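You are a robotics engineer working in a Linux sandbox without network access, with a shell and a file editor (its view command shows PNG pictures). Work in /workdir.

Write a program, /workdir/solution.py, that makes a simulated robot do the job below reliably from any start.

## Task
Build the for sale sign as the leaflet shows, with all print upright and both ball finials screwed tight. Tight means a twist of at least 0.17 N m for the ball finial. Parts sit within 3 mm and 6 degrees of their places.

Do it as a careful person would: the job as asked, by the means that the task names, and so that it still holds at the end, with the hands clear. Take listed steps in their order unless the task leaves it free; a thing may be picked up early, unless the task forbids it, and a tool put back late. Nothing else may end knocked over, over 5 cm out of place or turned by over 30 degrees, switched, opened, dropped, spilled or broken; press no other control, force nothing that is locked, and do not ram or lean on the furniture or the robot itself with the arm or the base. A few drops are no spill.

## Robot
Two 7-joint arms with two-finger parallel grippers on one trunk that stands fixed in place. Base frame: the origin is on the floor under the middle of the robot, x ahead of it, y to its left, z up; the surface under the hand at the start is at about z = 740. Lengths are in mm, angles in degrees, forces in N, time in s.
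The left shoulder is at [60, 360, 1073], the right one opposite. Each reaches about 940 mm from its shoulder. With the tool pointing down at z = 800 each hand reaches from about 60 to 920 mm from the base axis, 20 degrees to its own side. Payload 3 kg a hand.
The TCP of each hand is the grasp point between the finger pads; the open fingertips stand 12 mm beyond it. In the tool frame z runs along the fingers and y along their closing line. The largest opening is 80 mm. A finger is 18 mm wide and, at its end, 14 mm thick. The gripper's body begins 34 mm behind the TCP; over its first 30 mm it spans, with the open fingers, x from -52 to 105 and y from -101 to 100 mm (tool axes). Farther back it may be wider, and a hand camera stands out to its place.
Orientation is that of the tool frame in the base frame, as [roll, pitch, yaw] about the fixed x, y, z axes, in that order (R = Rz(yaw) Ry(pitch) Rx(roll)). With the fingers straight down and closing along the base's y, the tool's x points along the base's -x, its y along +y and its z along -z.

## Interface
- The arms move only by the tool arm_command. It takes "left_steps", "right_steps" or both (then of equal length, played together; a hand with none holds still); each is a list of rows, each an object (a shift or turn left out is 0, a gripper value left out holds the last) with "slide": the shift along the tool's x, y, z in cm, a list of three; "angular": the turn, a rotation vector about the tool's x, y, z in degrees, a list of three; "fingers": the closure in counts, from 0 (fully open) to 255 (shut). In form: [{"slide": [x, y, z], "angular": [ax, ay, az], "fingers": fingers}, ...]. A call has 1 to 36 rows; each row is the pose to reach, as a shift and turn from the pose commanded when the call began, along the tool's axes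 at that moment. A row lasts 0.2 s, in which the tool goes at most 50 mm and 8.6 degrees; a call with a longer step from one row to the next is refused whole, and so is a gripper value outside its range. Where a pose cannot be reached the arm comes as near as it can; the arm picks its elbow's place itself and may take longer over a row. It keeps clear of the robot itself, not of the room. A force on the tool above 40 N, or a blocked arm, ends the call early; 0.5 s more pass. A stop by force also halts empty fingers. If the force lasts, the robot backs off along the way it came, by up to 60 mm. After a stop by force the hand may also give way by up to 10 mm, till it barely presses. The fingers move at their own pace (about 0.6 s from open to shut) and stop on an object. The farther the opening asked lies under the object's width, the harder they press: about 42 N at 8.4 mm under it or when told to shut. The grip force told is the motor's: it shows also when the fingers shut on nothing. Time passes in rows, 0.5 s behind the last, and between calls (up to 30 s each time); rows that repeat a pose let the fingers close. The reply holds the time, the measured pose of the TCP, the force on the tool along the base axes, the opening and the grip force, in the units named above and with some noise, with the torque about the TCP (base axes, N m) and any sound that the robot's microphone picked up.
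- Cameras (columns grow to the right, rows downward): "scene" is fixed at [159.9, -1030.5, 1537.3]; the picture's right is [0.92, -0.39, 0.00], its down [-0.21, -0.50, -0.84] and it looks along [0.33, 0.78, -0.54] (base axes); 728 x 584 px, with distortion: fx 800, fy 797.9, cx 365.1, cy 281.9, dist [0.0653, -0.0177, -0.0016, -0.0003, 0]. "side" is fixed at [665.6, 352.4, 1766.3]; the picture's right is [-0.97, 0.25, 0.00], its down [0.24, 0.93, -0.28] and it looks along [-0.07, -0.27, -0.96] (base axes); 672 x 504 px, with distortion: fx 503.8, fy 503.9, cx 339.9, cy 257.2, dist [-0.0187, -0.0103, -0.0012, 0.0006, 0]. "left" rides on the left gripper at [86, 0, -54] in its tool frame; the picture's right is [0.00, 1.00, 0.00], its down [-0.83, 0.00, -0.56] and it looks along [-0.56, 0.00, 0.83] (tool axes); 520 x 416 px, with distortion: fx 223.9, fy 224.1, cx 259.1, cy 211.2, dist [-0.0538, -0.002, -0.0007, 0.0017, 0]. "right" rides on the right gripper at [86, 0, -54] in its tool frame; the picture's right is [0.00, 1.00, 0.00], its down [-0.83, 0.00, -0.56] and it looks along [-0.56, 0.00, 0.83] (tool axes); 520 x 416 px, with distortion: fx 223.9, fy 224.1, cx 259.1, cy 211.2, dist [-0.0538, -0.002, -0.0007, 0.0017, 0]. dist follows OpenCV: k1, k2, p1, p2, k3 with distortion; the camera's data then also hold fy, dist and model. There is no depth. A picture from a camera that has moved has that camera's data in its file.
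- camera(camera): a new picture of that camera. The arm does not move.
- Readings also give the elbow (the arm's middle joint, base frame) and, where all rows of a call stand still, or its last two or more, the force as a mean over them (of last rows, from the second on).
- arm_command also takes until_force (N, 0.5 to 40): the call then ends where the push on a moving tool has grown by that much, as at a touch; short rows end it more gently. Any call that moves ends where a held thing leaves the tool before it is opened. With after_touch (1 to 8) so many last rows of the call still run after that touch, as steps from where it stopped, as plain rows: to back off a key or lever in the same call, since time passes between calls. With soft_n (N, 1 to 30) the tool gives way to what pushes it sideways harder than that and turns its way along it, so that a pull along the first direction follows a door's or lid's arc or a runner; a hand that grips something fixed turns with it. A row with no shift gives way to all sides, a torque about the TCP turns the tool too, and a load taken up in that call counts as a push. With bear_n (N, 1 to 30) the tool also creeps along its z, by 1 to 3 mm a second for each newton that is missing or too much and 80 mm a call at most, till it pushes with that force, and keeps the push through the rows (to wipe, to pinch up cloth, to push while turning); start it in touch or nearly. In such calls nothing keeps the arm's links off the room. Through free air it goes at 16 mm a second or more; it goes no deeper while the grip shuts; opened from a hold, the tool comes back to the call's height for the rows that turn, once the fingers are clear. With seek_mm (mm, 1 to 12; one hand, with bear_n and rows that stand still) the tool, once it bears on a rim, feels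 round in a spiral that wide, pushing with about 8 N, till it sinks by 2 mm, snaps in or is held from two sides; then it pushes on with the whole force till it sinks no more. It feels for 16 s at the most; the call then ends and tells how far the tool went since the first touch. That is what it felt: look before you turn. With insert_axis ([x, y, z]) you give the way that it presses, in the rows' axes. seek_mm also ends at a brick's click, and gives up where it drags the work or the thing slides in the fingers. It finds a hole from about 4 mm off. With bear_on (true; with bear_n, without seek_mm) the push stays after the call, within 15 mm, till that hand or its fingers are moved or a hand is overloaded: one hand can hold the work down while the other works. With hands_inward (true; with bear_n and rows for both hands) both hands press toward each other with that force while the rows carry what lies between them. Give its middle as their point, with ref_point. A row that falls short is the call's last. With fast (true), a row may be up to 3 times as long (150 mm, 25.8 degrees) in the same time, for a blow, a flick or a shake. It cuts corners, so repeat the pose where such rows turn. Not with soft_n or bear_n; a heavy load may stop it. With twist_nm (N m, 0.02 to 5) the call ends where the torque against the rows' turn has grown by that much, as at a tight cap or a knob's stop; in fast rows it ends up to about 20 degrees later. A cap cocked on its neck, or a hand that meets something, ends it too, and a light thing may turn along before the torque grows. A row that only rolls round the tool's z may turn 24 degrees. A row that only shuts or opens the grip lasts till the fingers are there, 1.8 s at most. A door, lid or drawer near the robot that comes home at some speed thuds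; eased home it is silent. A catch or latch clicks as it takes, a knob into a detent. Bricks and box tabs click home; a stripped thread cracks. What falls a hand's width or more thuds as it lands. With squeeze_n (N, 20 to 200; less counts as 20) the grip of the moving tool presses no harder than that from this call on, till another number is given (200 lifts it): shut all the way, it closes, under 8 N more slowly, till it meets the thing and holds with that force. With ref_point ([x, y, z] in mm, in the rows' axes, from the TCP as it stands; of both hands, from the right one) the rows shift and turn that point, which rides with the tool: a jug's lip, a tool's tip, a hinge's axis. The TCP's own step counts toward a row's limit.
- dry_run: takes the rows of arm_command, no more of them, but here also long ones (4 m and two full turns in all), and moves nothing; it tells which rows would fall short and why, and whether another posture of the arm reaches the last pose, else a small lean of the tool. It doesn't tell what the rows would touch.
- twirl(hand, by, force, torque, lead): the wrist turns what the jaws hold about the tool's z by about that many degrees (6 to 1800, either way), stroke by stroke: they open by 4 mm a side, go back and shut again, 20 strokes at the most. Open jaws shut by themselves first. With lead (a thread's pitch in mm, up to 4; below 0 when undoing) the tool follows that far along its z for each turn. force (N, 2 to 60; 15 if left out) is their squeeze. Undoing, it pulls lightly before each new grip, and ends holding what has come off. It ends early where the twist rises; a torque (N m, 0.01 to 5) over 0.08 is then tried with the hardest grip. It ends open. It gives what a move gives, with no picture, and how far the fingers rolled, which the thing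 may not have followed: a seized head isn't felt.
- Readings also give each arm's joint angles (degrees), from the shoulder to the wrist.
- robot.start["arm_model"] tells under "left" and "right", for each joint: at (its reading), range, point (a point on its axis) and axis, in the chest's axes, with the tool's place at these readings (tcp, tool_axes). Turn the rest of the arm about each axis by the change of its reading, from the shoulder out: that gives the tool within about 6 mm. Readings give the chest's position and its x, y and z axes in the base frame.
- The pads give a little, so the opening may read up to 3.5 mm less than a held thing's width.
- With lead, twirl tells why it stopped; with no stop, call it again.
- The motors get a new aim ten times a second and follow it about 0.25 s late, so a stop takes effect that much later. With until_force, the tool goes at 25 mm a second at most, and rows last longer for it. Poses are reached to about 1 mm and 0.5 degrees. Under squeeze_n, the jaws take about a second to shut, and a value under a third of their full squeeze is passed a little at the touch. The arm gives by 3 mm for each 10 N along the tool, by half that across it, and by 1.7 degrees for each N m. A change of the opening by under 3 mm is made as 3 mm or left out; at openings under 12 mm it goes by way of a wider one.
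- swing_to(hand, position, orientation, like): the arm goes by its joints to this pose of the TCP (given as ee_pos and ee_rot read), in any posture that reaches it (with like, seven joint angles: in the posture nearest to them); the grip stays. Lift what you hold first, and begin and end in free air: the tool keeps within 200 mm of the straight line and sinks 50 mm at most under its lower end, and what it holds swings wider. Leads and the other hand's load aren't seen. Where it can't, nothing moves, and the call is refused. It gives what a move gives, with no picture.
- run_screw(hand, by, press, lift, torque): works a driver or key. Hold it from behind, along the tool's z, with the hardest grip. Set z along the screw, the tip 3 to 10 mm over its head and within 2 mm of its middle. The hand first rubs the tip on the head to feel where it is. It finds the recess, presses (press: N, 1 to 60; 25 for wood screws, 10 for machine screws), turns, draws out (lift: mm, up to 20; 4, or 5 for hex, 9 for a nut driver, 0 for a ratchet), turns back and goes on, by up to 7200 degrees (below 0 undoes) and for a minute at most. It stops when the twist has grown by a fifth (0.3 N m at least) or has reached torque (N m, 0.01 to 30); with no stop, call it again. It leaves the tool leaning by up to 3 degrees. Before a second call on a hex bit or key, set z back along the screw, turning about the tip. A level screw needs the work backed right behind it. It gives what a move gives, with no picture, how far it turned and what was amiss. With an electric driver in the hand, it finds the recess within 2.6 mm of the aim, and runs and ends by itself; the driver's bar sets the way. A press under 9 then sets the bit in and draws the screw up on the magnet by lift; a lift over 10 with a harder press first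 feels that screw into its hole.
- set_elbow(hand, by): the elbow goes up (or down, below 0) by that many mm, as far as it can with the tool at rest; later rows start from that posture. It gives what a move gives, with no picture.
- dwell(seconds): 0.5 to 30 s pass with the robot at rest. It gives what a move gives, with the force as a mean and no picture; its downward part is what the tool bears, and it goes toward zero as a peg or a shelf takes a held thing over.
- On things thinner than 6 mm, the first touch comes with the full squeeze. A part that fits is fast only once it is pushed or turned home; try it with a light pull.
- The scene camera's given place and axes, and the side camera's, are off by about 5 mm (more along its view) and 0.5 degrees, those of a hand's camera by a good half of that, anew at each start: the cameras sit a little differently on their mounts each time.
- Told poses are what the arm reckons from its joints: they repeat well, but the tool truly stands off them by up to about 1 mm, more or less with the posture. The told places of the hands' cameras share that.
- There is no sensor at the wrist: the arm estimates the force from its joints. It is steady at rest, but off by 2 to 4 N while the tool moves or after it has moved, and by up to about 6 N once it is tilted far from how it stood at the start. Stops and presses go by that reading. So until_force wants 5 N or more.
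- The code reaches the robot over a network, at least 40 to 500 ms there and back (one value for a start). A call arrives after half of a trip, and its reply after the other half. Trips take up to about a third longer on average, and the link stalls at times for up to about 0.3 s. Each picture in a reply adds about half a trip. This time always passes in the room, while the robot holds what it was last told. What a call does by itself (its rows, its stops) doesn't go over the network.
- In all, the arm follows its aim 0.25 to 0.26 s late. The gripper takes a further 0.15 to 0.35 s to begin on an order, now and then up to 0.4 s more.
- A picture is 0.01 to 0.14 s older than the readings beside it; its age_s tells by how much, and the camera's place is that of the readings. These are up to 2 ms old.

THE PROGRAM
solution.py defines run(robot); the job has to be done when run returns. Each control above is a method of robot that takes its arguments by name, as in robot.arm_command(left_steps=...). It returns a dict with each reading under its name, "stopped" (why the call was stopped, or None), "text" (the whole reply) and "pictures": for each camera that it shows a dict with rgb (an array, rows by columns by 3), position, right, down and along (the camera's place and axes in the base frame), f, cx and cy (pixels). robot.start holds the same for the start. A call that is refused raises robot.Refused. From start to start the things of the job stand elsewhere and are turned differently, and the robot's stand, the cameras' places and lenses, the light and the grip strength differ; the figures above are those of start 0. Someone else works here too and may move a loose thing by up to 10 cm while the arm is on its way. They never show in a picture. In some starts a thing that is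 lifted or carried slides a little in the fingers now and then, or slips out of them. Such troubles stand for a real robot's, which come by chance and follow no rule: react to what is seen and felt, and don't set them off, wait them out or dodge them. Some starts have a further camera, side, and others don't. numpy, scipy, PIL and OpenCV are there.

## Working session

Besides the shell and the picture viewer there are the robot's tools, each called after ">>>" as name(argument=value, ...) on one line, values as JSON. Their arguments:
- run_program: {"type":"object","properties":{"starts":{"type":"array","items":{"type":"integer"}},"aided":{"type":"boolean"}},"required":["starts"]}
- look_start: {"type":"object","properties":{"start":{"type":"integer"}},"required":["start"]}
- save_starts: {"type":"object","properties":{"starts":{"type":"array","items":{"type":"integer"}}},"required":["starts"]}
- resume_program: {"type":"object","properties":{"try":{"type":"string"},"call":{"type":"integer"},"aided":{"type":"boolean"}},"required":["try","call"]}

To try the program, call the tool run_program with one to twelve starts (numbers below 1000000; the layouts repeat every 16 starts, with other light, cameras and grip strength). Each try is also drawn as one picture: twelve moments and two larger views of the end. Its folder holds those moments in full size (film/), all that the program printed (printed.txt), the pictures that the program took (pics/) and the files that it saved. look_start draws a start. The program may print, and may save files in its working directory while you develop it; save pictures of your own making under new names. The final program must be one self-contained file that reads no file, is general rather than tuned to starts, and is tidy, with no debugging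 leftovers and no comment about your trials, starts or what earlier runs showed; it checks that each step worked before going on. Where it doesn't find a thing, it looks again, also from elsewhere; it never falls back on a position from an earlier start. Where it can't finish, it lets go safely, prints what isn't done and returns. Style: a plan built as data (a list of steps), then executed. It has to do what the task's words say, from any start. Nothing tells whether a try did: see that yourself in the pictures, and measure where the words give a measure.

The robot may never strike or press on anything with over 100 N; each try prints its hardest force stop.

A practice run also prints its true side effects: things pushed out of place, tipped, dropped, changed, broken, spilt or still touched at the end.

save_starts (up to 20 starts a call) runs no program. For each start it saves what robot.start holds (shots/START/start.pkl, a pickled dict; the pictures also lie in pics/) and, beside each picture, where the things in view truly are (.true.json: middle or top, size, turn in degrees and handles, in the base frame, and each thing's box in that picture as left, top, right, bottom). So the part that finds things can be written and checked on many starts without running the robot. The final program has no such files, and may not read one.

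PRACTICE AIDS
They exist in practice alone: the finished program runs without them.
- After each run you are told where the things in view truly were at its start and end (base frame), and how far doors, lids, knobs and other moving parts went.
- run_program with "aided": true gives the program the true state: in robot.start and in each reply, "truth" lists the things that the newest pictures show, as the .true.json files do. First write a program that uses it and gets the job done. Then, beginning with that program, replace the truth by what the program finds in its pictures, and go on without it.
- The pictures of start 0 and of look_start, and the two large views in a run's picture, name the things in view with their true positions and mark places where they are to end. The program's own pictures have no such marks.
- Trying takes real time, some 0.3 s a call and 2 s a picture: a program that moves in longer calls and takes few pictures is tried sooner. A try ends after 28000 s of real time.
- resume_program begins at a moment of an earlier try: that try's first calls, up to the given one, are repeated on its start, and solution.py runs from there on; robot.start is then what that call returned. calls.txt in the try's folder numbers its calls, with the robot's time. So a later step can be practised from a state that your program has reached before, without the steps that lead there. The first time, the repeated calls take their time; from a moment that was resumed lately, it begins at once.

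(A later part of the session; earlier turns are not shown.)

```bash
cd /workdir && cat src/h_builder.py
```

```text
# ---------------------------------------------------------------- doing the work

PARK = (380, 520, TRANSIT)
# Poses for looking over the table, for the left arm: x, y, z, yaw and lean.
SURVEY = [(440, 420, 1110, 0, 0), (660, 430, 1110, 0, 0), (660, 170, 1110, 0, 0), (440, 100, 1110, 0, 0),
          (720, 110, 1100, 180, -25), (770, 380, 1100, 180, -25)]
SECOND_SURVEY = [(480, 300, 1080, 0, -30), (540, 20, 1080, 0, -30), (620, 60, 1080, 180, -10), (830, 240, 1090, 180, -35),
                 (620, 440, 1080, 180, -10)]
TIGHT = 0.25            # N m
ATTEMPTS = 6


class Builder:
    """Carries out the plan, looking before and after each move of a part."""

    def __init__(self, robot):
        self.robot, self.scene = robot, Scene()
        self.arms = {side: Arm(robot, side) for side in ("left", "right")}
        self.planner = Planner({side: arm.chain for side, arm in self.arms.items()}, self.scene.things, NO_BOXES)
        self.awkward = []       # parts that are to be set within easy reach as soon as that can be done
        self.held = self.grip = None    # the part in a hand, and the tool's pose in the frame of that part

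    # ---- getting about

    def rise(self, arm):
        """Takes a hand straight up out of the work."""
        if arm.aim[2, 3] < TRANSIT - 25:
            load = [arm.aim @ hand_boxes(0)] + ([arm.aim @ inv(self.grip) @ self.held.kind.boxes] if self.held else [])
            sky = self.planner.sky() if self.scene.base.pose is not None else TABLE
            hover = moved(arm.aim, UP * max(sky - bounds(np.concatenate(load))[0][:, 2].min(), 0))
            perch = self.planner.perches(arm.side, hover[None])[0]
            arm.follow(line(arm.aim, hover) + line(hover, perch))

    def park(self, arm):
        home = pose(arm.own(*PARK), pointing(0))
        if apart(arm.at, home)[0] > 20:
            self.rise(arm)
            arm.swing(home)

    def use(self, side):
        """One arm, with the other out of its way."""
        for arm in self.arms.values():
            if arm.side != side:
                self.park(arm)
        return self.arms[side]

    def travel(self, arm, reach):
        self.rise(arm)
        if not arm.swing(reach.perch, reach.joints):
            raise Trouble(f"the {arm.side} arm cannot swing to its place")

    def widest(self, part, tool, openings):
        """The first of these openings at which the fingers touch nothing."""
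        gaps = clearance(tool @ hand_boxes(np.minimum(openings, 80))[:, :6], self.planner.obstacles(part)[1:])
        return min(80, next((opening for opening, gap in zip(openings, gaps) if gap > 2), openings[-1]))

    # ---- looking

    def look(self, arm):
        if self.held:
            self.held.pose = arm.at @ inv(self.grip)
        picture = self.robot.camera(camera=arm.side)["pictures"][arm.side]
        return View(picture, arm.side, arm.at, arm.opening, self.scene.mounts, self.scene.boxes())

    def tour(self, stations):
        views = []
        for side in ("right", "left"):
            arm = self.use(side)
            self.rise(arm)
            views += [self.look(arm) for x, y, z, yaw, lean in stations if arm.swing(pose(arm.own(x, y, z), pointing(yaw, lean)))]
        return views

    def circle(self, arm, point, height=330.0):
        """Views of a point from several sides."""
        yaws, leans = np.array(list(itertools.product(range(0, 360, 30), (0, -20)))).T
        tools = pose(rot=pointing(yaws, leans))
        sight = tools[:, :3, :3] @ turn("y", -27)[:, 2]
        tools[:, :3, 3] = point - sight * ((height + 60) / -sight[:, 2:]) - tools[:, :3, :3] @ (86, 0, -54)
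        joints, cost = arm.chain.solve(tools)
        cost[clearance(tools[:, None] @ hand_boxes(80), self.planner.obstacles(self.held), 50.0) < 50] = np.inf
        views = []
        self.rise(arm)
        while len(views) < 3 and cost.min() < 10:
            best = cost.argmin()
            cost[abs(wrapped(yaws - yaws[best])) < 70] = np.inf
            if arm.swing(tools[best], joints[best]):
                views.append(self.look(arm))
        return views

    def survey(self):
        """Finds all things, and how the cameras sit on the hands."""
        views = self.tour(SURVEY)
        if self.scene.survey(views):
            views += self.tour(SECOND_SURVEY)
        missing = self.scene.survey(views)
        if missing:
            raise Trouble("not found: " + ", ".join(thing.name for thing in missing))
        self.planner.clutter, base = self.scene.clutter, self.scene.base
        for side in self.arms:
            views += self.circle(self.use(side), base.middle(), 290.0)
        base.pose = self.scene.match(base, views).snap(True).pose

    def watch(self, arm):
        """A view from where the hand is, after making sure that the things in it are where they were."""
        view = self.look(arm)
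        strays = self.scene.strays(view, self.held)
        log('   strays',[t.name for t in strays]) if strays else None  #DEV
        if any([self.relocate(arm, thing) for thing in strays]):
            raise Trouble("something has been moved")
        if strays:
            raise Trouble("a second look was needed")
        return view

    def relocate(self, arm, thing):
        """Looks for a thing round its last place, then all over the table. Tells whether it has moved."""
        last = thing.middle()
        area = np.clip(last[:2] + np.outer((-1, 1), (1, 1)) * (150 + thing.kind.size.max() / 2), *WORK_AREA)
        views = self.circle(arm, last)
        if not self.scene.find(thing, views, area) and (self.held or not self.scene.find(thing, views + self.tour(SURVEY))):
            raise Lost(f"the {thing.name} is not to be found")
        log('   relocated',thing.name,last,thing.middle())  #DEV
        return np.linalg.norm(thing.middle() - last) > 5

    # ---- picking and placing

    def take(self, part, leg):
        """Picks a part up."""
        arm, reach = self.use(leg.side), leg.pick
        self.travel(arm, reach)
        views = [self.watch(arm)]
        above = moved(reach.tool, 70 * UP)
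        arm.follow(line(arm.aim, reach.hover) + line(reach.hover, above), self.widest(part, above, [80, 60, 40, leg.width + 8]))
        views.append(self.watch(arm))
        match = self.scene.refine(part, views[-1:])
        log('   refine',part.name,(match.pose-part.pose)[:3,3],round(apart(match.pose,part.pose)[1],1),'s',round(match.score(),2),round(match.agreement,2))  #DEV
        if match.score() < SEEN:
            self.relocate(arm, part.holder or part)
            raise Trouble(f"the {part.name} is not where it was")
        shift, part.pose = match.pose @ inv(part.pose), match.pose
        tool = shift @ reach.tool
        if np.greater(apart(tool, reach.tool), (4, 8)).any():
            raise Trouble(f"the {part.name} lies otherwise than it seemed")
        arm.grip(self.widest(part, tool, leg.width + np.array([24, 16, 10, FINGER_ROOM])))
        arm.go(moved(tool, 25 * UP))
        arm.go(tool, 5, until_force=8)
        if apart(arm.at, tool)[0] > 2.5:
            arm.lift(40, 10)
            raise Trouble(f"the fingers met something beside the {part.name}")
        arm.grip(0)
        slip = (inv(tool) @ arm.at)[:3, 3] * (1, 0, 1)
        self.held, self.grip, self.width = part, inv(shift @ reach.part) @ tool @ pose(slip), leg.width
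        log('   held',self.in_hand(arm,self.look(arm)))  #DEV
        arm.lift(part.depth + 6, 6)
        part.holder, part.depth = None, 0.0
        self.check_hold(arm)
        self.rise(arm)
        self.check_hold(arm)

    def check_hold(self, arm):
        if not -3.6 < arm.opening - self.width < 1.5:
            part, self.held = self.held, None
            raise Lost(f"the {part.name} is not in the fingers")

    def in_hand(self, arm, view):
        match = self.scene.match(self.held, [view], play=(4, 0, 4, 0, 4, 0), pivot=arm.at).slide().snap()
        d = inv(arm.at) @ match.pose @ self.grip  #DEV
        return d[:3, 3], rotvec(d[:3, :3]), round(match.score(), 2), round(match.agreement, 2)

    def release(self, arm):
        part, self.held = self.held, None
        part.pose = arm.at @ inv(self.grip)
        arm.grip(self.widest(part, arm.at, self.width + np.array([14, 9, FINGER_ROOM])))
        arm.lift(30, 10)

    def set_down(self, arm, reach):
        """Stands the held part on the table."""
        part = self.held
        self.travel(arm, reach)
        self.check_hold(arm)
        self.watch(arm)
        tool = reach.part @ self.grip
        arm.follow(line(arm.aim, reach.hover) + line(reach.hover, moved(tool, 15 * UP)))
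        self.check_hold(arm)
        arm.go(moved(tool, -5 * UP), 3, until_force=5)
        self.release(arm)
        part.pose = reach.part

    def insert(self, arm, reach, step):
        """Lowers the held part into its seat and lets go of it."""
        part, base = self.held, self.scene.base
        seat, slide = inv(base.pose) @ reach.part, (reach.tool @ inv(self.grip) - reach.part)[2, 3]
        slide = slide if slide > 0.9 and step.slide else 0.0
        self.travel(arm, reach)
        self.check_hold(arm)
        views = [self.watch(arm)]
        for height in (max(step.depth, slide) + 25, max(step.depth + 4, slide)):
            match = self.scene.refine(base, views[-2:], 4.0)
            log('   base',(match.pose-base.pose)[:2,3],round(wrapped(yaw_of(match.pose)-yaw_of(base.pose)),2),'s',round(match.score(),2),round(match.agreement,2),'inhand',self.in_hand(arm,views[-1]))  #DEV
            base.pose = match.pose
            tool = base.pose @ seat @ self.grip
            way = [reach.hover] if len(views) == 1 and reach.hover[2, 3] > tool[2, 3] + height else []
            for target in way + [moved(tool, height * UP)]:
                arm.go(target, 40 if len(views) == 1 else 10)
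            self.check_hold(arm)
            views += [self.look(arm)] if len(views) == 1 else []
        arm.settle()
        for _ in range(4):
            arm.lift(tool[2, 3] + (slide or -3) - arm.aim[2, 3], 5, until_force=6)
            left = arm.at[2, 3] - tool[2, 3]
            log('   left',round(left,1),'of',step.depth,'slide',round(slide,1),(arm.at-tool)[:2,3])  #DEV
            if left < slide + 2:
                break
            if abs(left - step.depth) > 4:
                arm.lift(step.depth + 10 - left, 10)
                raise Trouble(f"the {part.name} sticks {left:.0f} mm above its seat")
            arm.seek()
        else:
            arm.lift(15, 10)
            raise Trouble(f"the {part.name} does not go in")
        self.release(arm)
        part.pose, part.fitted = base.pose @ seat, True

    def confirm(self, arm, part):
        """Makes sure that a part sits in its seat."""
        arm.lift(40)
        view = self.look(arm)
        match = self.scene.match(part, [view], play=(0, 0, 8, 0, 0, 0)).slide().snap()
        log('   confirm',part.name,round((match.pose-part.pose)[2,3],1),'s',round(match.score(),2),round(match.agreement,2))  #DEV

    def carry(self, part, leg, step):
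        """Takes a part along one leg of its way."""
        arm = self.arms[leg.side]
        self.take(part, leg)
        for attempt in range(ATTEMPTS):
            try:
                if leg.final:
                    self.insert(arm, leg.place, step)
                    return self.confirm(arm, part)
                return self.set_down(arm, leg.place)
            except Lost:
                raise
            except Trouble as trouble:
                log('TROUBLE',trouble)  #DEV
                if leg.final:
                    leg = self.planner.onward(part, leg.side, self.grip, self.width, self.planner.seat(step)) or leg
        raise Lost(f"the {part.name} cannot be placed")

    def fetch(self, part, leg):
        """Slides a lying part nearer."""
        arm = self.use(leg.side)
        self.travel(arm, leg.pick)
        self.watch(arm)
        arm.follow(line(arm.aim, leg.pick.hover) + line(leg.pick.hover, moved(leg.pick.tool, 25 * UP)), 50)
        if arm.go(leg.pick.tool, 5, until_force=8):
            arm.grip(0)
            arm.go(leg.place.tool, 6, until_force=10)
            arm.grip(50)
        arm.lift(30, 10)
        self.relocate(arm, part)

    def make_room(self, at, keep_free=NO_BOXES):
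        """Brings the awkward parts to the open table, as far as they can be got at now."""
        for part in list(self.awkward):
            for _ in range(ATTEMPTS):
                if part.fitted or part not in self.awkward:
                    break
                bearable = AWKWARD if self.planner.done < 2 and not len(keep_free) else 3 * AWKWARD
                ways = self.planner.detours(part, self.planner.picks(part), *self.planner.outlook(part, at), keep_free)
                leg = cheapest(ways) if self.planner.ease(part) < bearable else None
                pull = None if leg else self.planner.fetch(part)
                try:
                    if leg:
                        log('CLEAR',part.name,leg.side,round(leg.cost))  #DEV
                        self.carry(part, leg, None)
                        self.awkward.remove(part)
                    elif pull and pull.cost < 30:
                        log('FETCH',part.name)  #DEV
                        self.fetch(part, pull)
                    else:
                        break
                except Lost:
                    raise
                except Trouble as trouble:
                    log('TROUBLE',trouble)  #DEV

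    def haul(self, goal):
        """Slides the base to a pose by its two rods."""
        base, hauls = self.scene.base, self.planner.hauls(goal)
        if not hauls:
            return
        arms = list(self.arms.values())
        for arm in arms:
            self.park(arm)
        for arm in arms:
            self.travel(arm, hauls[arm.side])
            view = self.watch(arm)
        start = self.scene.refine(base, [view]).pose
        grips = [inv(base.pose) @ hauls[arm.side].tool for arm in arms]
        together(arms, [[between(arm.aim, hauls[arm.side].hover, part) for part in np.linspace(0.1, 1, 10)] for arm in arms], 40)
        together(arms, [[between(arm.aim, start @ grip, part) for part in np.linspace(0.1, 1, 10)] for arm, grip in zip(arms, grips)])
        for arm in arms:
            arm.grip(0)
        if all(4 < arm.opening < 10 for arm in arms):
            together(arms, [[between(start, goal, part) @ grip for part in np.linspace(0, 1, 36)] for grip in grips])
        base.pose = arms[0].at @ inv(grips[0])
        base.pose = flat(*base.pose[:2, 3], TABLE, yaw_of(base.pose))
        for arm in arms:
            arm.grip(40)
        together(arms, [[moved(arm.aim, UP * height) for height in np.linspace(15, 150, 10)] for arm in arms])
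        base.pose = self.scene.refine(base, self.circle(self.use("right"), base.middle()), 15.0).pose

    def arrange(self):
        """Sets the base where the arms reach all of its seats."""
        base = self.scene.base
        goal, hauls = Siting(self.planner).best()
        self.awkward = self.planner.hemmed_in(goal)
        log('SITE',(goal-base.pose)[:2,3],wrapped(yaw_of(goal)-yaw_of(base.pose)),[p.name for p in self.awkward])  #DEV
        if hauls:
            sweep = self.planner.sweep(goal)
            self.awkward += [part for part in self.planner.loose()
                             if part not in self.awkward and clearance(part.boxes()[None], sweep, 20.0)[0] < 15]
            self.make_room(goal, sweep)
            self.haul(goal)

    def fit(self, step):
        """Brings a part to its seat."""
        for attempt in range(2 * ATTEMPTS):
            part, leg = self.planner.choose(step)
            if not leg:
                raise Lost(f"no arm has a way to bring the {step.part}")
            log('LEG',part.name,leg.side,round(leg.cost),'w',leg.width,'final',leg.final,(inv(leg.pick.part)@leg.pick.tool)[:3,3],'tilt',[round(np.degrees(np.arccos(-r.tool[2,2].clip(-1,1)))*np.sign(r.tool[2,0]+1e-3)) for r in(leg.pick,leg.place)])  #DEV
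            try:
                self.carry(part, leg, step)
            except Lost:
                raise
            except Trouble as trouble:
                log('TROUBLE',trouble)  #DEV
            if part.fitted:
                self.last = part
                return
        raise Lost(f"the {step.part} could not be fitted")

    def screw(self, step):
        """Turns the finial that was just set on down its rod till it is tight."""
        part, base = self.last, self.scene.base
        side, reach = self.planner.upright_reach(part, part.pose, 14)
        arm = self.use(side)
        self.travel(arm, reach)
        arm.follow(line(arm.aim, reach.hover), 45)
        arm.go(reach.tool, 8)
        for _ in range(6):
            reply = self.robot.twirl(hand=side, by=1800, force=20, torque=TIGHT, lead=1.25)
            arm.note(reply)
            if "rose to the torque" in reply["text"]:
                break
        log('   screwed',(arm.at-reach.tool)[:3,3])  #DEV
        arm.grip(45)
        arm.lift(45, 10)
        part.pose = base.pose @ pose(step.seat)

    def build(self):
        self.survey()
        self.arrange()
        for self.planner.done, step in enumerate(PLAN):
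            self.make_room(self.scene.base.pose)
            (self.fit if isinstance(step, Fit) else self.screw)(step)
        self.planner.done = len(PLAN)

    def finish(self):
        for arm in self.arms.values():
            self.park(arm)


def run(robot):
    robot = Spy(robot)  #DEV
    builder = Builder(robot)
    try:
        builder.build()
    except Trouble as trouble:
        print(f"Stopped: {trouble}. Not done: " + ", ".join(step.part for step in PLAN[builder.planner.done:]))
    builder.finish()
```

```bash
cd /workdir && cat src/g_arm.py src/a_head.py
```

```text
# ---------------------------------------------------------------- the arms

def counts(opening):
    return int(round(255 * (1 - opening / 80)))


def line(start, end, step=40.0):
    """Poses from start to end, no more than step apart."""
    length, angle = apart(start, end)
    rows = int(max(length / step, angle / 8)) + 1
    return [between(start, end, row / rows) for row in range(1, rows + 1)]


class Arm:
    """One arm with its last readings. `aim` is the pose that it was told to hold."""

    def __init__(self, robot, side):
        self.robot, self.side, self.chain = robot, side, Chain(robot.start, side)
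        self.note(robot.start, self.read(robot.start))

    def read(self, reply):
        rot = Rotation.from_euler("xyz", reply[self.side + "_ee_rot"], degrees=True)
        return pose(reply[self.side + "_ee_pos"], rot.as_matrix())

    def note(self, reply, aim=None):
        """Takes in a reply. Where the hand did not get to its aim, it now aims at where it is."""
        self.at, self.stopped = self.read(reply), reply["stopped"]
        self.force, self.joints = (np.array(reply[self.side + key]) for key in ("_wrist_force", "_joint angles"))
        self.opening = reply[self.side + "_opening"]
        self.arrived = aim is not None and not self.stopped and max(apart(aim, self.at)) < 4
        self.aim = aim if self.arrived else self.at
        return self.arrived

    def rows(self, path, opening=None):
        fingers = {} if opening is None else {"fingers": counts(opening)}
        return [{"slide": (step[:3, 3] / 10).tolist(), "angular": rotvec(step[:3, :3]).tolist(), **fingers}
                for step in inv(self.aim) @ np.array(path)]

    def follow(self, path, opening=None, **options):
        """Moves along the poses; tells whether it got to the last."""
        for first in range(0, len(path), 36):
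            piece = path[first:first + 36]
            reply = self.robot.arm_command(**{self.side + "_steps": self.rows(piece, opening)}, **options)
            if not self.note(reply, piece[-1]):
                break
        return self.arrived

    def go(self, target, step=40.0, **options):
        return self.follow(line(self.aim, target, step), **options)

    def lift(self, height, step=40.0, **options):
        return self.go(moved(self.aim, height * UP), step, **options)

    def settle(self):
        """Takes out what the hand stands off its aim, sideways."""
        error = (self.aim - self.at)[:3, 3] * (1, 1, 0)
        if np.linalg.norm(error) > 0.5:
            self.go(moved(self.aim, error))

    def seek(self, width=3):
        """Feels round for a hole under the held part."""
        rows = self.rows([self.aim] * 2)
        self.note(self.robot.arm_command(**{self.side + "_steps": rows}, bear_n=8, seek_mm=width,
                                         insert_axis=(-self.aim[2, :3]).tolist()))

    def grip(self, opening, **options):
        self.follow([self.aim], opening, **options)

    def swing(self, target, joints=None):
        """Goes to a pose high above the table by the joints."""
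        joints = self.chain.solve(target[None])[0][0] if joints is None else joints
        angles = Rotation.from_matrix(target[:3, :3]).as_euler("xyz", degrees=True)
        try:
            reply = self.robot.swing_to(hand=self.side, position=target[:3, 3].tolist(),
                                        orientation=angles.tolist(), like=joints.tolist())
        except self.robot.Refused:
            return False
        return self.note(reply, target)

    def own(self, x, y, z):
        """A place on this arm's side of the table."""
        return x, y * np.sign(self.chain.shoulder[1]), z


def together(arms, paths, opening=None):
    """Moves both arms at once along paths of equal length; tells whether they got to the ends."""
    reply = arms[0].robot.arm_command(**{arm.side + "_steps": arm.rows(path, opening) for arm, path in zip(arms, paths)})
    return all([arm.note(reply, path[-1]) for arm, path in zip(arms, paths)])
"""Builds the for sale sign of the leaflet with two arms and their hand cameras.

Lengths are in mm and angles in degrees. A pose is a 4 x 4 matrix.
"""
import copy
import functools
import itertools
from collections import namedtuple

import cv2
import numpy as np
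from scipy import ndimage
from scipy.spatial.transform import Rotation

UP = np.array([0.0, 0.0, 1.0])
TABLE = 740.0


class Trouble(Exception):
    """A step did not work out."""


class Lost(Trouble):
    """The work cannot go on."""


# ---------------------------------------------------------------- poses

def turn(axis, angle):
    """Rotation matrices about x, y or z for an angle or an array of angles."""
    angle = np.radians(angle)
    k = "xyz".index(axis)
    i, j = (k + 1) % 3, (k + 2) % 3
    rot = np.zeros(np.shape(angle) + (3, 3))
    rot[..., k, k] = 1
    rot[..., i, i] = rot[..., j, j] = np.cos(angle)
    rot[..., j, i] = np.sin(angle)
    rot[..., i, j] = -np.sin(angle)
    return rot


def pose(at=(0, 0, 0), rot=np.eye(3)):
    at = np.asarray(at, float)
    out = np.zeros(np.broadcast_shapes(at.shape[:-1], rot.shape[:-2]) + (4, 4))
    out[..., :3, :3], out[..., :3, 3], out[..., 3, 3] = rot, at, 1
    return out


def flat(x, y, z, yaw=0.0):
    return pose((x, y, z), turn("z", yaw))


def moved(frame, shift):
    return pose(shift) @ frame


def carry(frame, points):
    return np.asarray(points, float) @ frame[:3, :3].T + frame[:3, 3]


def rotvec(rot):
    return Rotation.from_matrix(rot).as_rotvec(degrees=True)


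def spun(vector):
    return Rotation.from_rotvec(vector, degrees=True).as_matrix()


def yaw_of(frame):
    return np.degrees(np.arctan2(frame[1, 0], frame[0, 0]))


def wrapped(angle):
    return (angle + 180.0) % 360.0 - 180.0


def unit(vector):
    return vector / np.maximum(np.linalg.norm(vector, axis=-1, keepdims=True), 1e-9)


def between(a, b, part):
    """The pose that lies this part of the way from a to b."""
    rot = a[:3, :3] @ spun(part * rotvec(a[:3, :3].T @ b[:3, :3]))
    return pose(a[:3, 3] + part * (b[:3, 3] - a[:3, 3]), rot)


def apart(a, b):
    """Distance and angle between two poses."""
    return np.linalg.norm(a[:3, 3] - b[:3, 3]), np.linalg.norm(rotvec(a[:3, :3].T @ b[:3, :3]))


def pointing(yaw, lean=0.0):
    """Tool pointing down, camera looking along yaw, the fingers leaning that way by lean."""
    return turn("z", yaw) @ turn("y", 180.0 - np.asarray(lean, float))


inv = np.linalg.inv
```

```bash
cd /workdir && cat src/c_parts.py src/b_kin.py
```

```text
# ---------------------------------------------------------------- boxes
# A box is a pose whose three axes are scaled to its half sizes.

CORNERS = np.array(list(itertools.product((-1.0, 1.0), repeat=3)))


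def box(x, y, z):
    low, high = np.array([x, y, z], float).T
    return pose((low + high) / 2, np.diag((high - low) / 2))


def block(size, x=0.0, y=0.0):
    return pose((x, y, size[2] / 2), np.diag(size) / 2)


def bounds(boxes):
    half = abs(boxes[..., :3, :3]).sum(-1)
    return boxes[..., :3, 3] - half, boxes[..., :3, 3] + half


def clearance(groups, obstacles, enough=10.0):
    """The least gap between each group of boxes and the obstacles, counted up to enough."""
    movers = groups.reshape(-1, 4, 4)
    (low, high), (floor, ceiling) = bounds(movers), bounds(obstacles)
    near = np.ones((len(movers), len(obstacles)), bool)
    for k in range(3):
        near &= (low[:, None, k] < ceiling[:, k] + enough) & (high[:, None, k] > floor[:, k] - enough)
    i, j = np.nonzero(near)
    a, b = movers[i, :3], obstacles[j, :3]
    edges_a, edges_b = a[..., :3].swapaxes(1, 2), b[..., :3].swapaxes(1, 2)
    crossed = np.cross(edges_a[:, :, None], edges_b[:, None]).reshape(-1, 9, 3)
    axes = unit(np.concatenate([edges_a, edges_b, crossed], 1))
    spans = abs(axes @ np.concatenate([a[..., :3], b[..., :3], b[..., 3:] - a[..., 3:]], 2))
    least = np.full(len(groups), enough)
    np.minimum.at(least, i // groups.shape[1], (spans[..., 6] - spans[..., :6].sum(-1)).max(1))
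    return least


TABLE_TOP = box((200, 1400), (-1500, 1500), (TABLE - 300, TABLE))

# The gripper's body, its camera and the last link in the tool frame, with a margin.
HAND = np.array([
    box((-23, 23), (-104, 104), (-56, -32)),
    box((-33, 33), (-107, 107), (-126, -56)),
    box((-54, -20), (-20, 20), (-87, -42)),
    pose((93.5, 0, -65), turn("y", -34)) @ box((-15, 15), (-15, 15), (-15, 15)),
    pose((56, 0, -83), turn("y", -20)) @ box((-32, 32), (-7, 7), (-7, 7)),
    box((-26, 26), (-94, 94), (-155, -126)),
    box((-47, 47), (-26, 26), (-185, -107)),
    box((-36, 36), (-47, 47), (-185, -107)),
])
FINGER = np.array([box((-9, 9), (0, 14), (-5, 12)), box((-10, 10), (0, 21), (-13, -5)), box((-11, 11), (0, 27), (-34, -13))])

# The wrist and the forearm of the right arm as balls: x, y, z and radius.
WRIST_BALLS = np.array([(0, -20, 0, 52), (0, 20, 0, 52), (-44, 0, -5, 56), (-88, 0, 15, 50), (-88, 0, -45, 52)], float)
FOREARM_BALLS = np.array([(0, 55, 0, 54), (0, 85, 0, 50), (0, 78, -45, 46), (0, 72, -90, 42), (0, 68, -135, 42),
                          (0, 45, -180, 52), (0, 15, -220, 62), (0, 0, -270, 62), (0, 0, -330, 62)], float)


def hand_boxes(opening):
    """The hand with its fingers at one opening or at each of an array of openings."""
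    shift = np.multiply.outer(opening, (0, 0.5, 0))
    finger = pose(shift)[..., None, :, :] @ FINGER
    body = np.broadcast_to(HAND, np.shape(opening) + HAND.shape)
    return np.concatenate([finger, flat(0, 0, 0, 180) @ finger, body], -3)


def link_balls(chain, joints):
    """The forearm and the wrist in each of an array of postures: the balls' middles and their radii."""
    _, fore, wrist, _ = chain.frames(joints)
    middles = [(balls[:, :3] * (1, chain.sign[0], 1)) @ link[:, :3, :3].swapaxes(1, 2) + link[:, None, :3, 3]
               for link, balls in ((fore, FOREARM_BALLS), (wrist, WRIST_BALLS))]
    return np.concatenate(middles, 1), np.r_[FOREARM_BALLS[:, 3], WRIST_BALLS[:, 3]]


def link_clearance(chain, joints, obstacles, enough=30.0):
    middles, radii = link_balls(chain, joints)
    tall = obstacles[bounds(obstacles)[1][:, 2] > (middles[..., 2] - radii).min(initial=np.inf) - enough]
    half = np.linalg.norm(tall[:, :3, :3], axis=1)
    local = np.einsum("nbki,kij->nbkj", middles[:, :, None] - tall[:, :3, 3], tall[:, :3, :3] / half[:, None])
    gaps = np.linalg.norm(np.maximum(abs(local) - half, 0), axis=-1) - radii[:, None]
    return gaps.min((1, 2), initial=enough)


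# ---------------------------------------------------------------- the things

def ring(diameter, z, x=0.0, y=0.0, corners=16):
    angle = (np.arange(corners) + 0.5) * 2 * np.pi / corners
    return np.c_[x + diameter / 2 * np.cos(angle), y + diameter / 2 * np.sin(angle), np.full(corners, z)]


def frame(length, width, z, x=0.0, y=0.0):
    return np.array([(x + i * length / 2, y + j * width / 2, z) for i, j in ((-1, -1), (1, -1), (1, 1), (-1, 1))])


def ball(diameter, z):
    return np.vstack([ring(diameter * np.cos(a), z + diameter / 2 * np.sin(a)) for a in np.radians(np.arange(-80, 81, 20))])


class Kind:
    """A kind of thing, upright with its origin in the middle of its foot.

    turns: in how many turns about its z it is the same. pinch: the axes that the fingers may close along.
    solids: its convex pieces as corner points. marks: the rims of its holes. neck: how far up it is gripped.
    stands: whether it can be left standing on the bare table.
    """

    def __init__(self, size, colour, turns=2, pinch="y", solids=None, marks=(), extra=(), neck=None, stands=True):
        self.size, self.colour, self.marks = np.array(size, float), colour, marks
        self.round = turns > 4
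        self.turns = pose(rot=turn("z", np.arange(turns) * 360 / turns))
        self.boxes = np.array([block(size), *extra])
        self.solids = solids or [carry(self.boxes[0], CORNERS)]
        self.pinch, self.neck, self.stands = pinch, neck or size[2], stands

    def resting(self, rot, x=0.0, y=0.0, z=TABLE):
        """The pose in which it lies on a surface at height z, turned by rot, with its middle over x, y."""
        low, high = bounds(pose(rot=rot) @ self.boxes[0])
        return pose((x - (low[0] + high[0]) / 2, y - (low[1] + high[1]) / 2, z - low[2]), rot)


RODS = (-88, 88)
TILE_SLOTS = {"green tile": -128, "teal tile": -78, "orange tile": -28}
KINDS = {
    "base": Kind((320, 130, 24), "black", turns=1,
                 marks=[frame(42.6, 6.6, 24, x, -40) for x in TILE_SLOTS.values()]
                 + [frame(25.2, 25.2, 24, x, 40) for x in RODS]
                 + [frame(100.4, 24.9, 24, 58, -40), ring(11.6, 24, 138, -40, 8)],
                 extra=[block((8, 8, 174), x, 40) for x in RODS]),
    "rack": Kind((185, 220, 20), "wood"),
    "stand": Kind((170, 70, 28), "wood"),
    "leaflet": Kind((420, 2, 297), "white", extra=[box((-210, 210), (-145, -1), (0, 297))]),
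    "post": Kind((24, 24, 133), "white", pinch="xy"),
    "strip": Kind((160, 4, 32), "yellow"),
    "panel": Kind((160, 4, 92), "navy", stands=False),
    "rail": Kind((212, 26, 14), "white", marks=[frame(101, 5, 14)] + [ring(9.2, 14, x, 0, 8) for x in RODS]),
    "finial": Kind((24, 24, 39), "gold", turns=24, pinch="yz", neck=22,
                   solids=[np.vstack([ring(24, 0), ring(24, 17)]), ball(23, 27.5)]),
    "plate": Kind((100, 4, 38), "red"),
    "green tile": Kind((42, 6, 46), "green", pinch="xy"),
    "teal tile": Kind((42, 6, 46), "teal", pinch="xy"),
    "orange tile": Kind((42, 6, 46), "orange", pinch="xy"),
    "holder": Kind((99, 24, 34), "grey", solids=[frame(99, 24, 34)], marks=[frame(93, 18, 34)]),
    "pack": Kind((89, 15, 51), "white"),
    "pen": Kind((11, 11, 120), "navy", turns=24, stands=False, solids=[np.vstack([ring(11, 0), ring(11, 120)])]),
}

LEAFLET_LEAN = 29.0

# Where things are kept: the holder and the height of their foot in it; and the places that each holder has.
KEPT = {"post": ("stand", 10), "pen": ("stand", 6),
        **{name: ("rack", 6) for name in ("strip", "panel", "plate", *TILE_SLOTS)}}
PLACES = {"stand": [(-60, 0), (0, 0), (60, 0)],
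          "rack": [(0, -30), (0, 30)] + [(x, y) for x in (-60, 0, 60) for y in (-90, 90)]}


class Thing:
    """One thing on the table. Its pose is None while it is not known where it is."""

    def __init__(self, name, at=None, depth=0.0):
        self.name, self.kind, self.pose = name, KINDS[name], at
        self.holder, self.depth = None, depth       # what it is kept in, and how deep
        self.fitted = False

    def boxes(self):
        return self.pose @ self.kind.boxes

    def middle(self):
        return self.boxes()[0, :3, 3]


# ---------------------------------------------------------------- the plan

# Fit: a part goes down into its seat (base frame of the sign), the last `depth` mm of the way guided.
# Where the hand cannot follow it all the way, it may slide the last `slide` mm by itself.
Fit = namedtuple("Fit", "part seat depth slide", defaults=[0])
Screw = namedtuple("Screw", "part seat")

PLAN = [
    Fit("post", (88, 40, 16), 158),
    Fit("post", (-88, 40, 16), 158),
    Fit("strip", (0, 40, 24), 125, slide=60),
    Fit("panel", (0, 40, 56), 93, slide=24),
    Fit("rail", (0, 40, 149), 25),
    Fit("finial", (88, 40, 170.5), 3.5),
    Screw("finial", (88, 40, 163)),
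    Fit("finial", (-88, 40, 170.5), 3.5),
    Screw("finial", (-88, 40, 163)),
    Fit("plate", (0, 40, 155), 8),
    Fit("orange tile", (TILE_SLOTS["orange tile"], -40, 12), 12, slide=8),
    Fit("teal tile", (TILE_SLOTS["teal tile"], -40, 12), 12, slide=8),
    Fit("green tile", (TILE_SLOTS["green tile"], -40, 12), 12, slide=8),
    Fit("holder", (58, -40, 14), 10),
    Fit("pack", (58, -40, 17), 31),
    Fit("pen", (138, -40, 4), 20),
]


# ---------------------------------------------------------------- kinematics

UPPER_ARM = np.array([82.5, 0.0, 316.0])
FOREARM = np.array([-82.5, 0.0, 384.0])
WRIST = np.array([-88.0, 0.0, 207.1])
STRAIGHT_ELBOW = 26.76


class Chain:
    """Forward and closed-form inverse kinematics of one arm, in its joint readings."""

    def __init__(self, start, side):
        model = start["arm_model"][side]
        self.shoulder = np.array(start["chest position"]) + model["point"][0]
        way = np.sign(model["axis"][0][2])
        self.sign = np.array([way, 1, way, 1, way, 1, way])
        self.low, self.high = np.array(model["range"], float).T

    def frames(self, joints):
        """Poses of the elbow, the forearm's end, the wrist and the tool."""
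        q = np.moveaxis(np.asarray(joints) * self.sign, -1, 0)
        upper = turn("z", q[0]) @ turn("y", q[1]) @ turn("z", q[2])
        lower = upper @ turn("y", q[3])
        fore = lower @ turn("z", q[4])
        wrist = fore @ turn("y", q[5])
        elbow_at = self.shoulder + upper @ UPPER_ARM
        wrist_at = elbow_at + lower @ FOREARM
        tool = pose(wrist_at + wrist @ WRIST, wrist @ turn("z", q[6]))
        return pose(elbow_at, lower), pose(wrist_at, fore), pose(wrist_at, wrist), tool

    def slack(self, tools):
        """How many mm of stretch the arm has to spare at these tool poses."""
        way = tools[..., :3, 3] - WRIST[2] * tools[..., :3, 2] - self.shoulder
        along = (way * tools[..., :3, 2]).sum(-1)
        across = np.sqrt(np.maximum((way * way).sum(-1) - along ** 2, 0)) + WRIST[0]
        return np.linalg.norm(UPPER_ARM) + np.linalg.norm(FOREARM) - np.hypot(along, across)

    def solve(self, tools, near=None):
        """The easiest posture for each tool pose and its strain (inf where there is none)."""
        rolls = np.arange(self.low[6] + 4, self.high[6] - 3, 3.0)
        back = turn("z", -rolls * self.sign[6])
        offset = np.einsum("nij,kj->nki", tools[:, :3, :3], back @ WRIST)
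        way = tools[:, None, :3, 3] - offset - self.shoulder
        a, b = np.linalg.norm(UPPER_ARM), np.linalg.norm(FOREARM)
        bend = ((way * way).sum(-1) - a * a - b * b) / (2 * a * b)
        n, k = np.nonzero(abs(bend) < 1)
        q4 = STRAIGHT_ELBOW + np.degrees(np.arccos(bend[n, k]))
        wrist = tools[n, :3, :3] @ back[k]
        seen = np.einsum("nji,nj->ni", wrist, way[n, k])
        span = turn("y", -q4) @ UPPER_ARM + FOREARM
        ok = abs(seen[:, 1]) < abs(span[:, 0])
        n, k, q4, wrist, seen, span = (np.concatenate([v[ok]] * 2) for v in (n, k, q4, wrist, seen, span))
        q5 = np.degrees(np.arcsin(-seen[:, 1] / span[:, 0]))
        q5[len(n) // 2:] = wrapped(180 - q5[len(n) // 2:])
        q6 = np.arctan2(span[:, 0] * np.cos(np.radians(q5)), span[:, 2]) - np.arctan2(seen[:, 0], seen[:, 2])
        q6 = wrapped(np.degrees(q6) - 70) + 70
        upper = wrist @ turn("y", -q6) @ turn("z", -q5) @ turn("y", -q4)
        lean = np.where(upper[:, 0, 2] < 0, -1.0, 1.0)
        q1 = np.degrees(np.arctan2(lean * upper[:, 1, 2], lean * upper[:, 0, 2]))
        q2 = lean * np.degrees(np.arccos(np.clip(upper[:, 2, 2], -1, 1)))
        q3 = np.degrees(np.arctan2(lean * upper[:, 2, 1], -lean * upper[:, 2, 0]))
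        q = np.stack([q1, q2, q3, q4, q5, q6, rolls[k] * self.sign[6]], -1) * self.sign
        room = np.minimum(q - self.low, self.high - q)
        swivel = np.degrees(np.arcsin(np.clip(upper[:, 2, 1], -1, 1)))
        strain = (swivel / 35) ** 2 + (q3 / 90) ** 2 + (q5 / 110) ** 2 + (np.maximum(0, 28 - room) ** 2).sum(1) / 150
        strain += (np.maximum(0, 50 - q4) / 12) ** 2
        strain[room.min(1) < 4] = np.inf
        rank = strain if near is None else strain * 0.2 + (((q - near[n]) / 15) ** 2).sum(1)
        order = np.argsort(-rank)
        joints, strains = np.zeros((len(tools), 7)), np.full(len(tools), np.inf)
        joints[n[order]], strains[n[order]] = q[order], strain[order]
        return joints, strains
```

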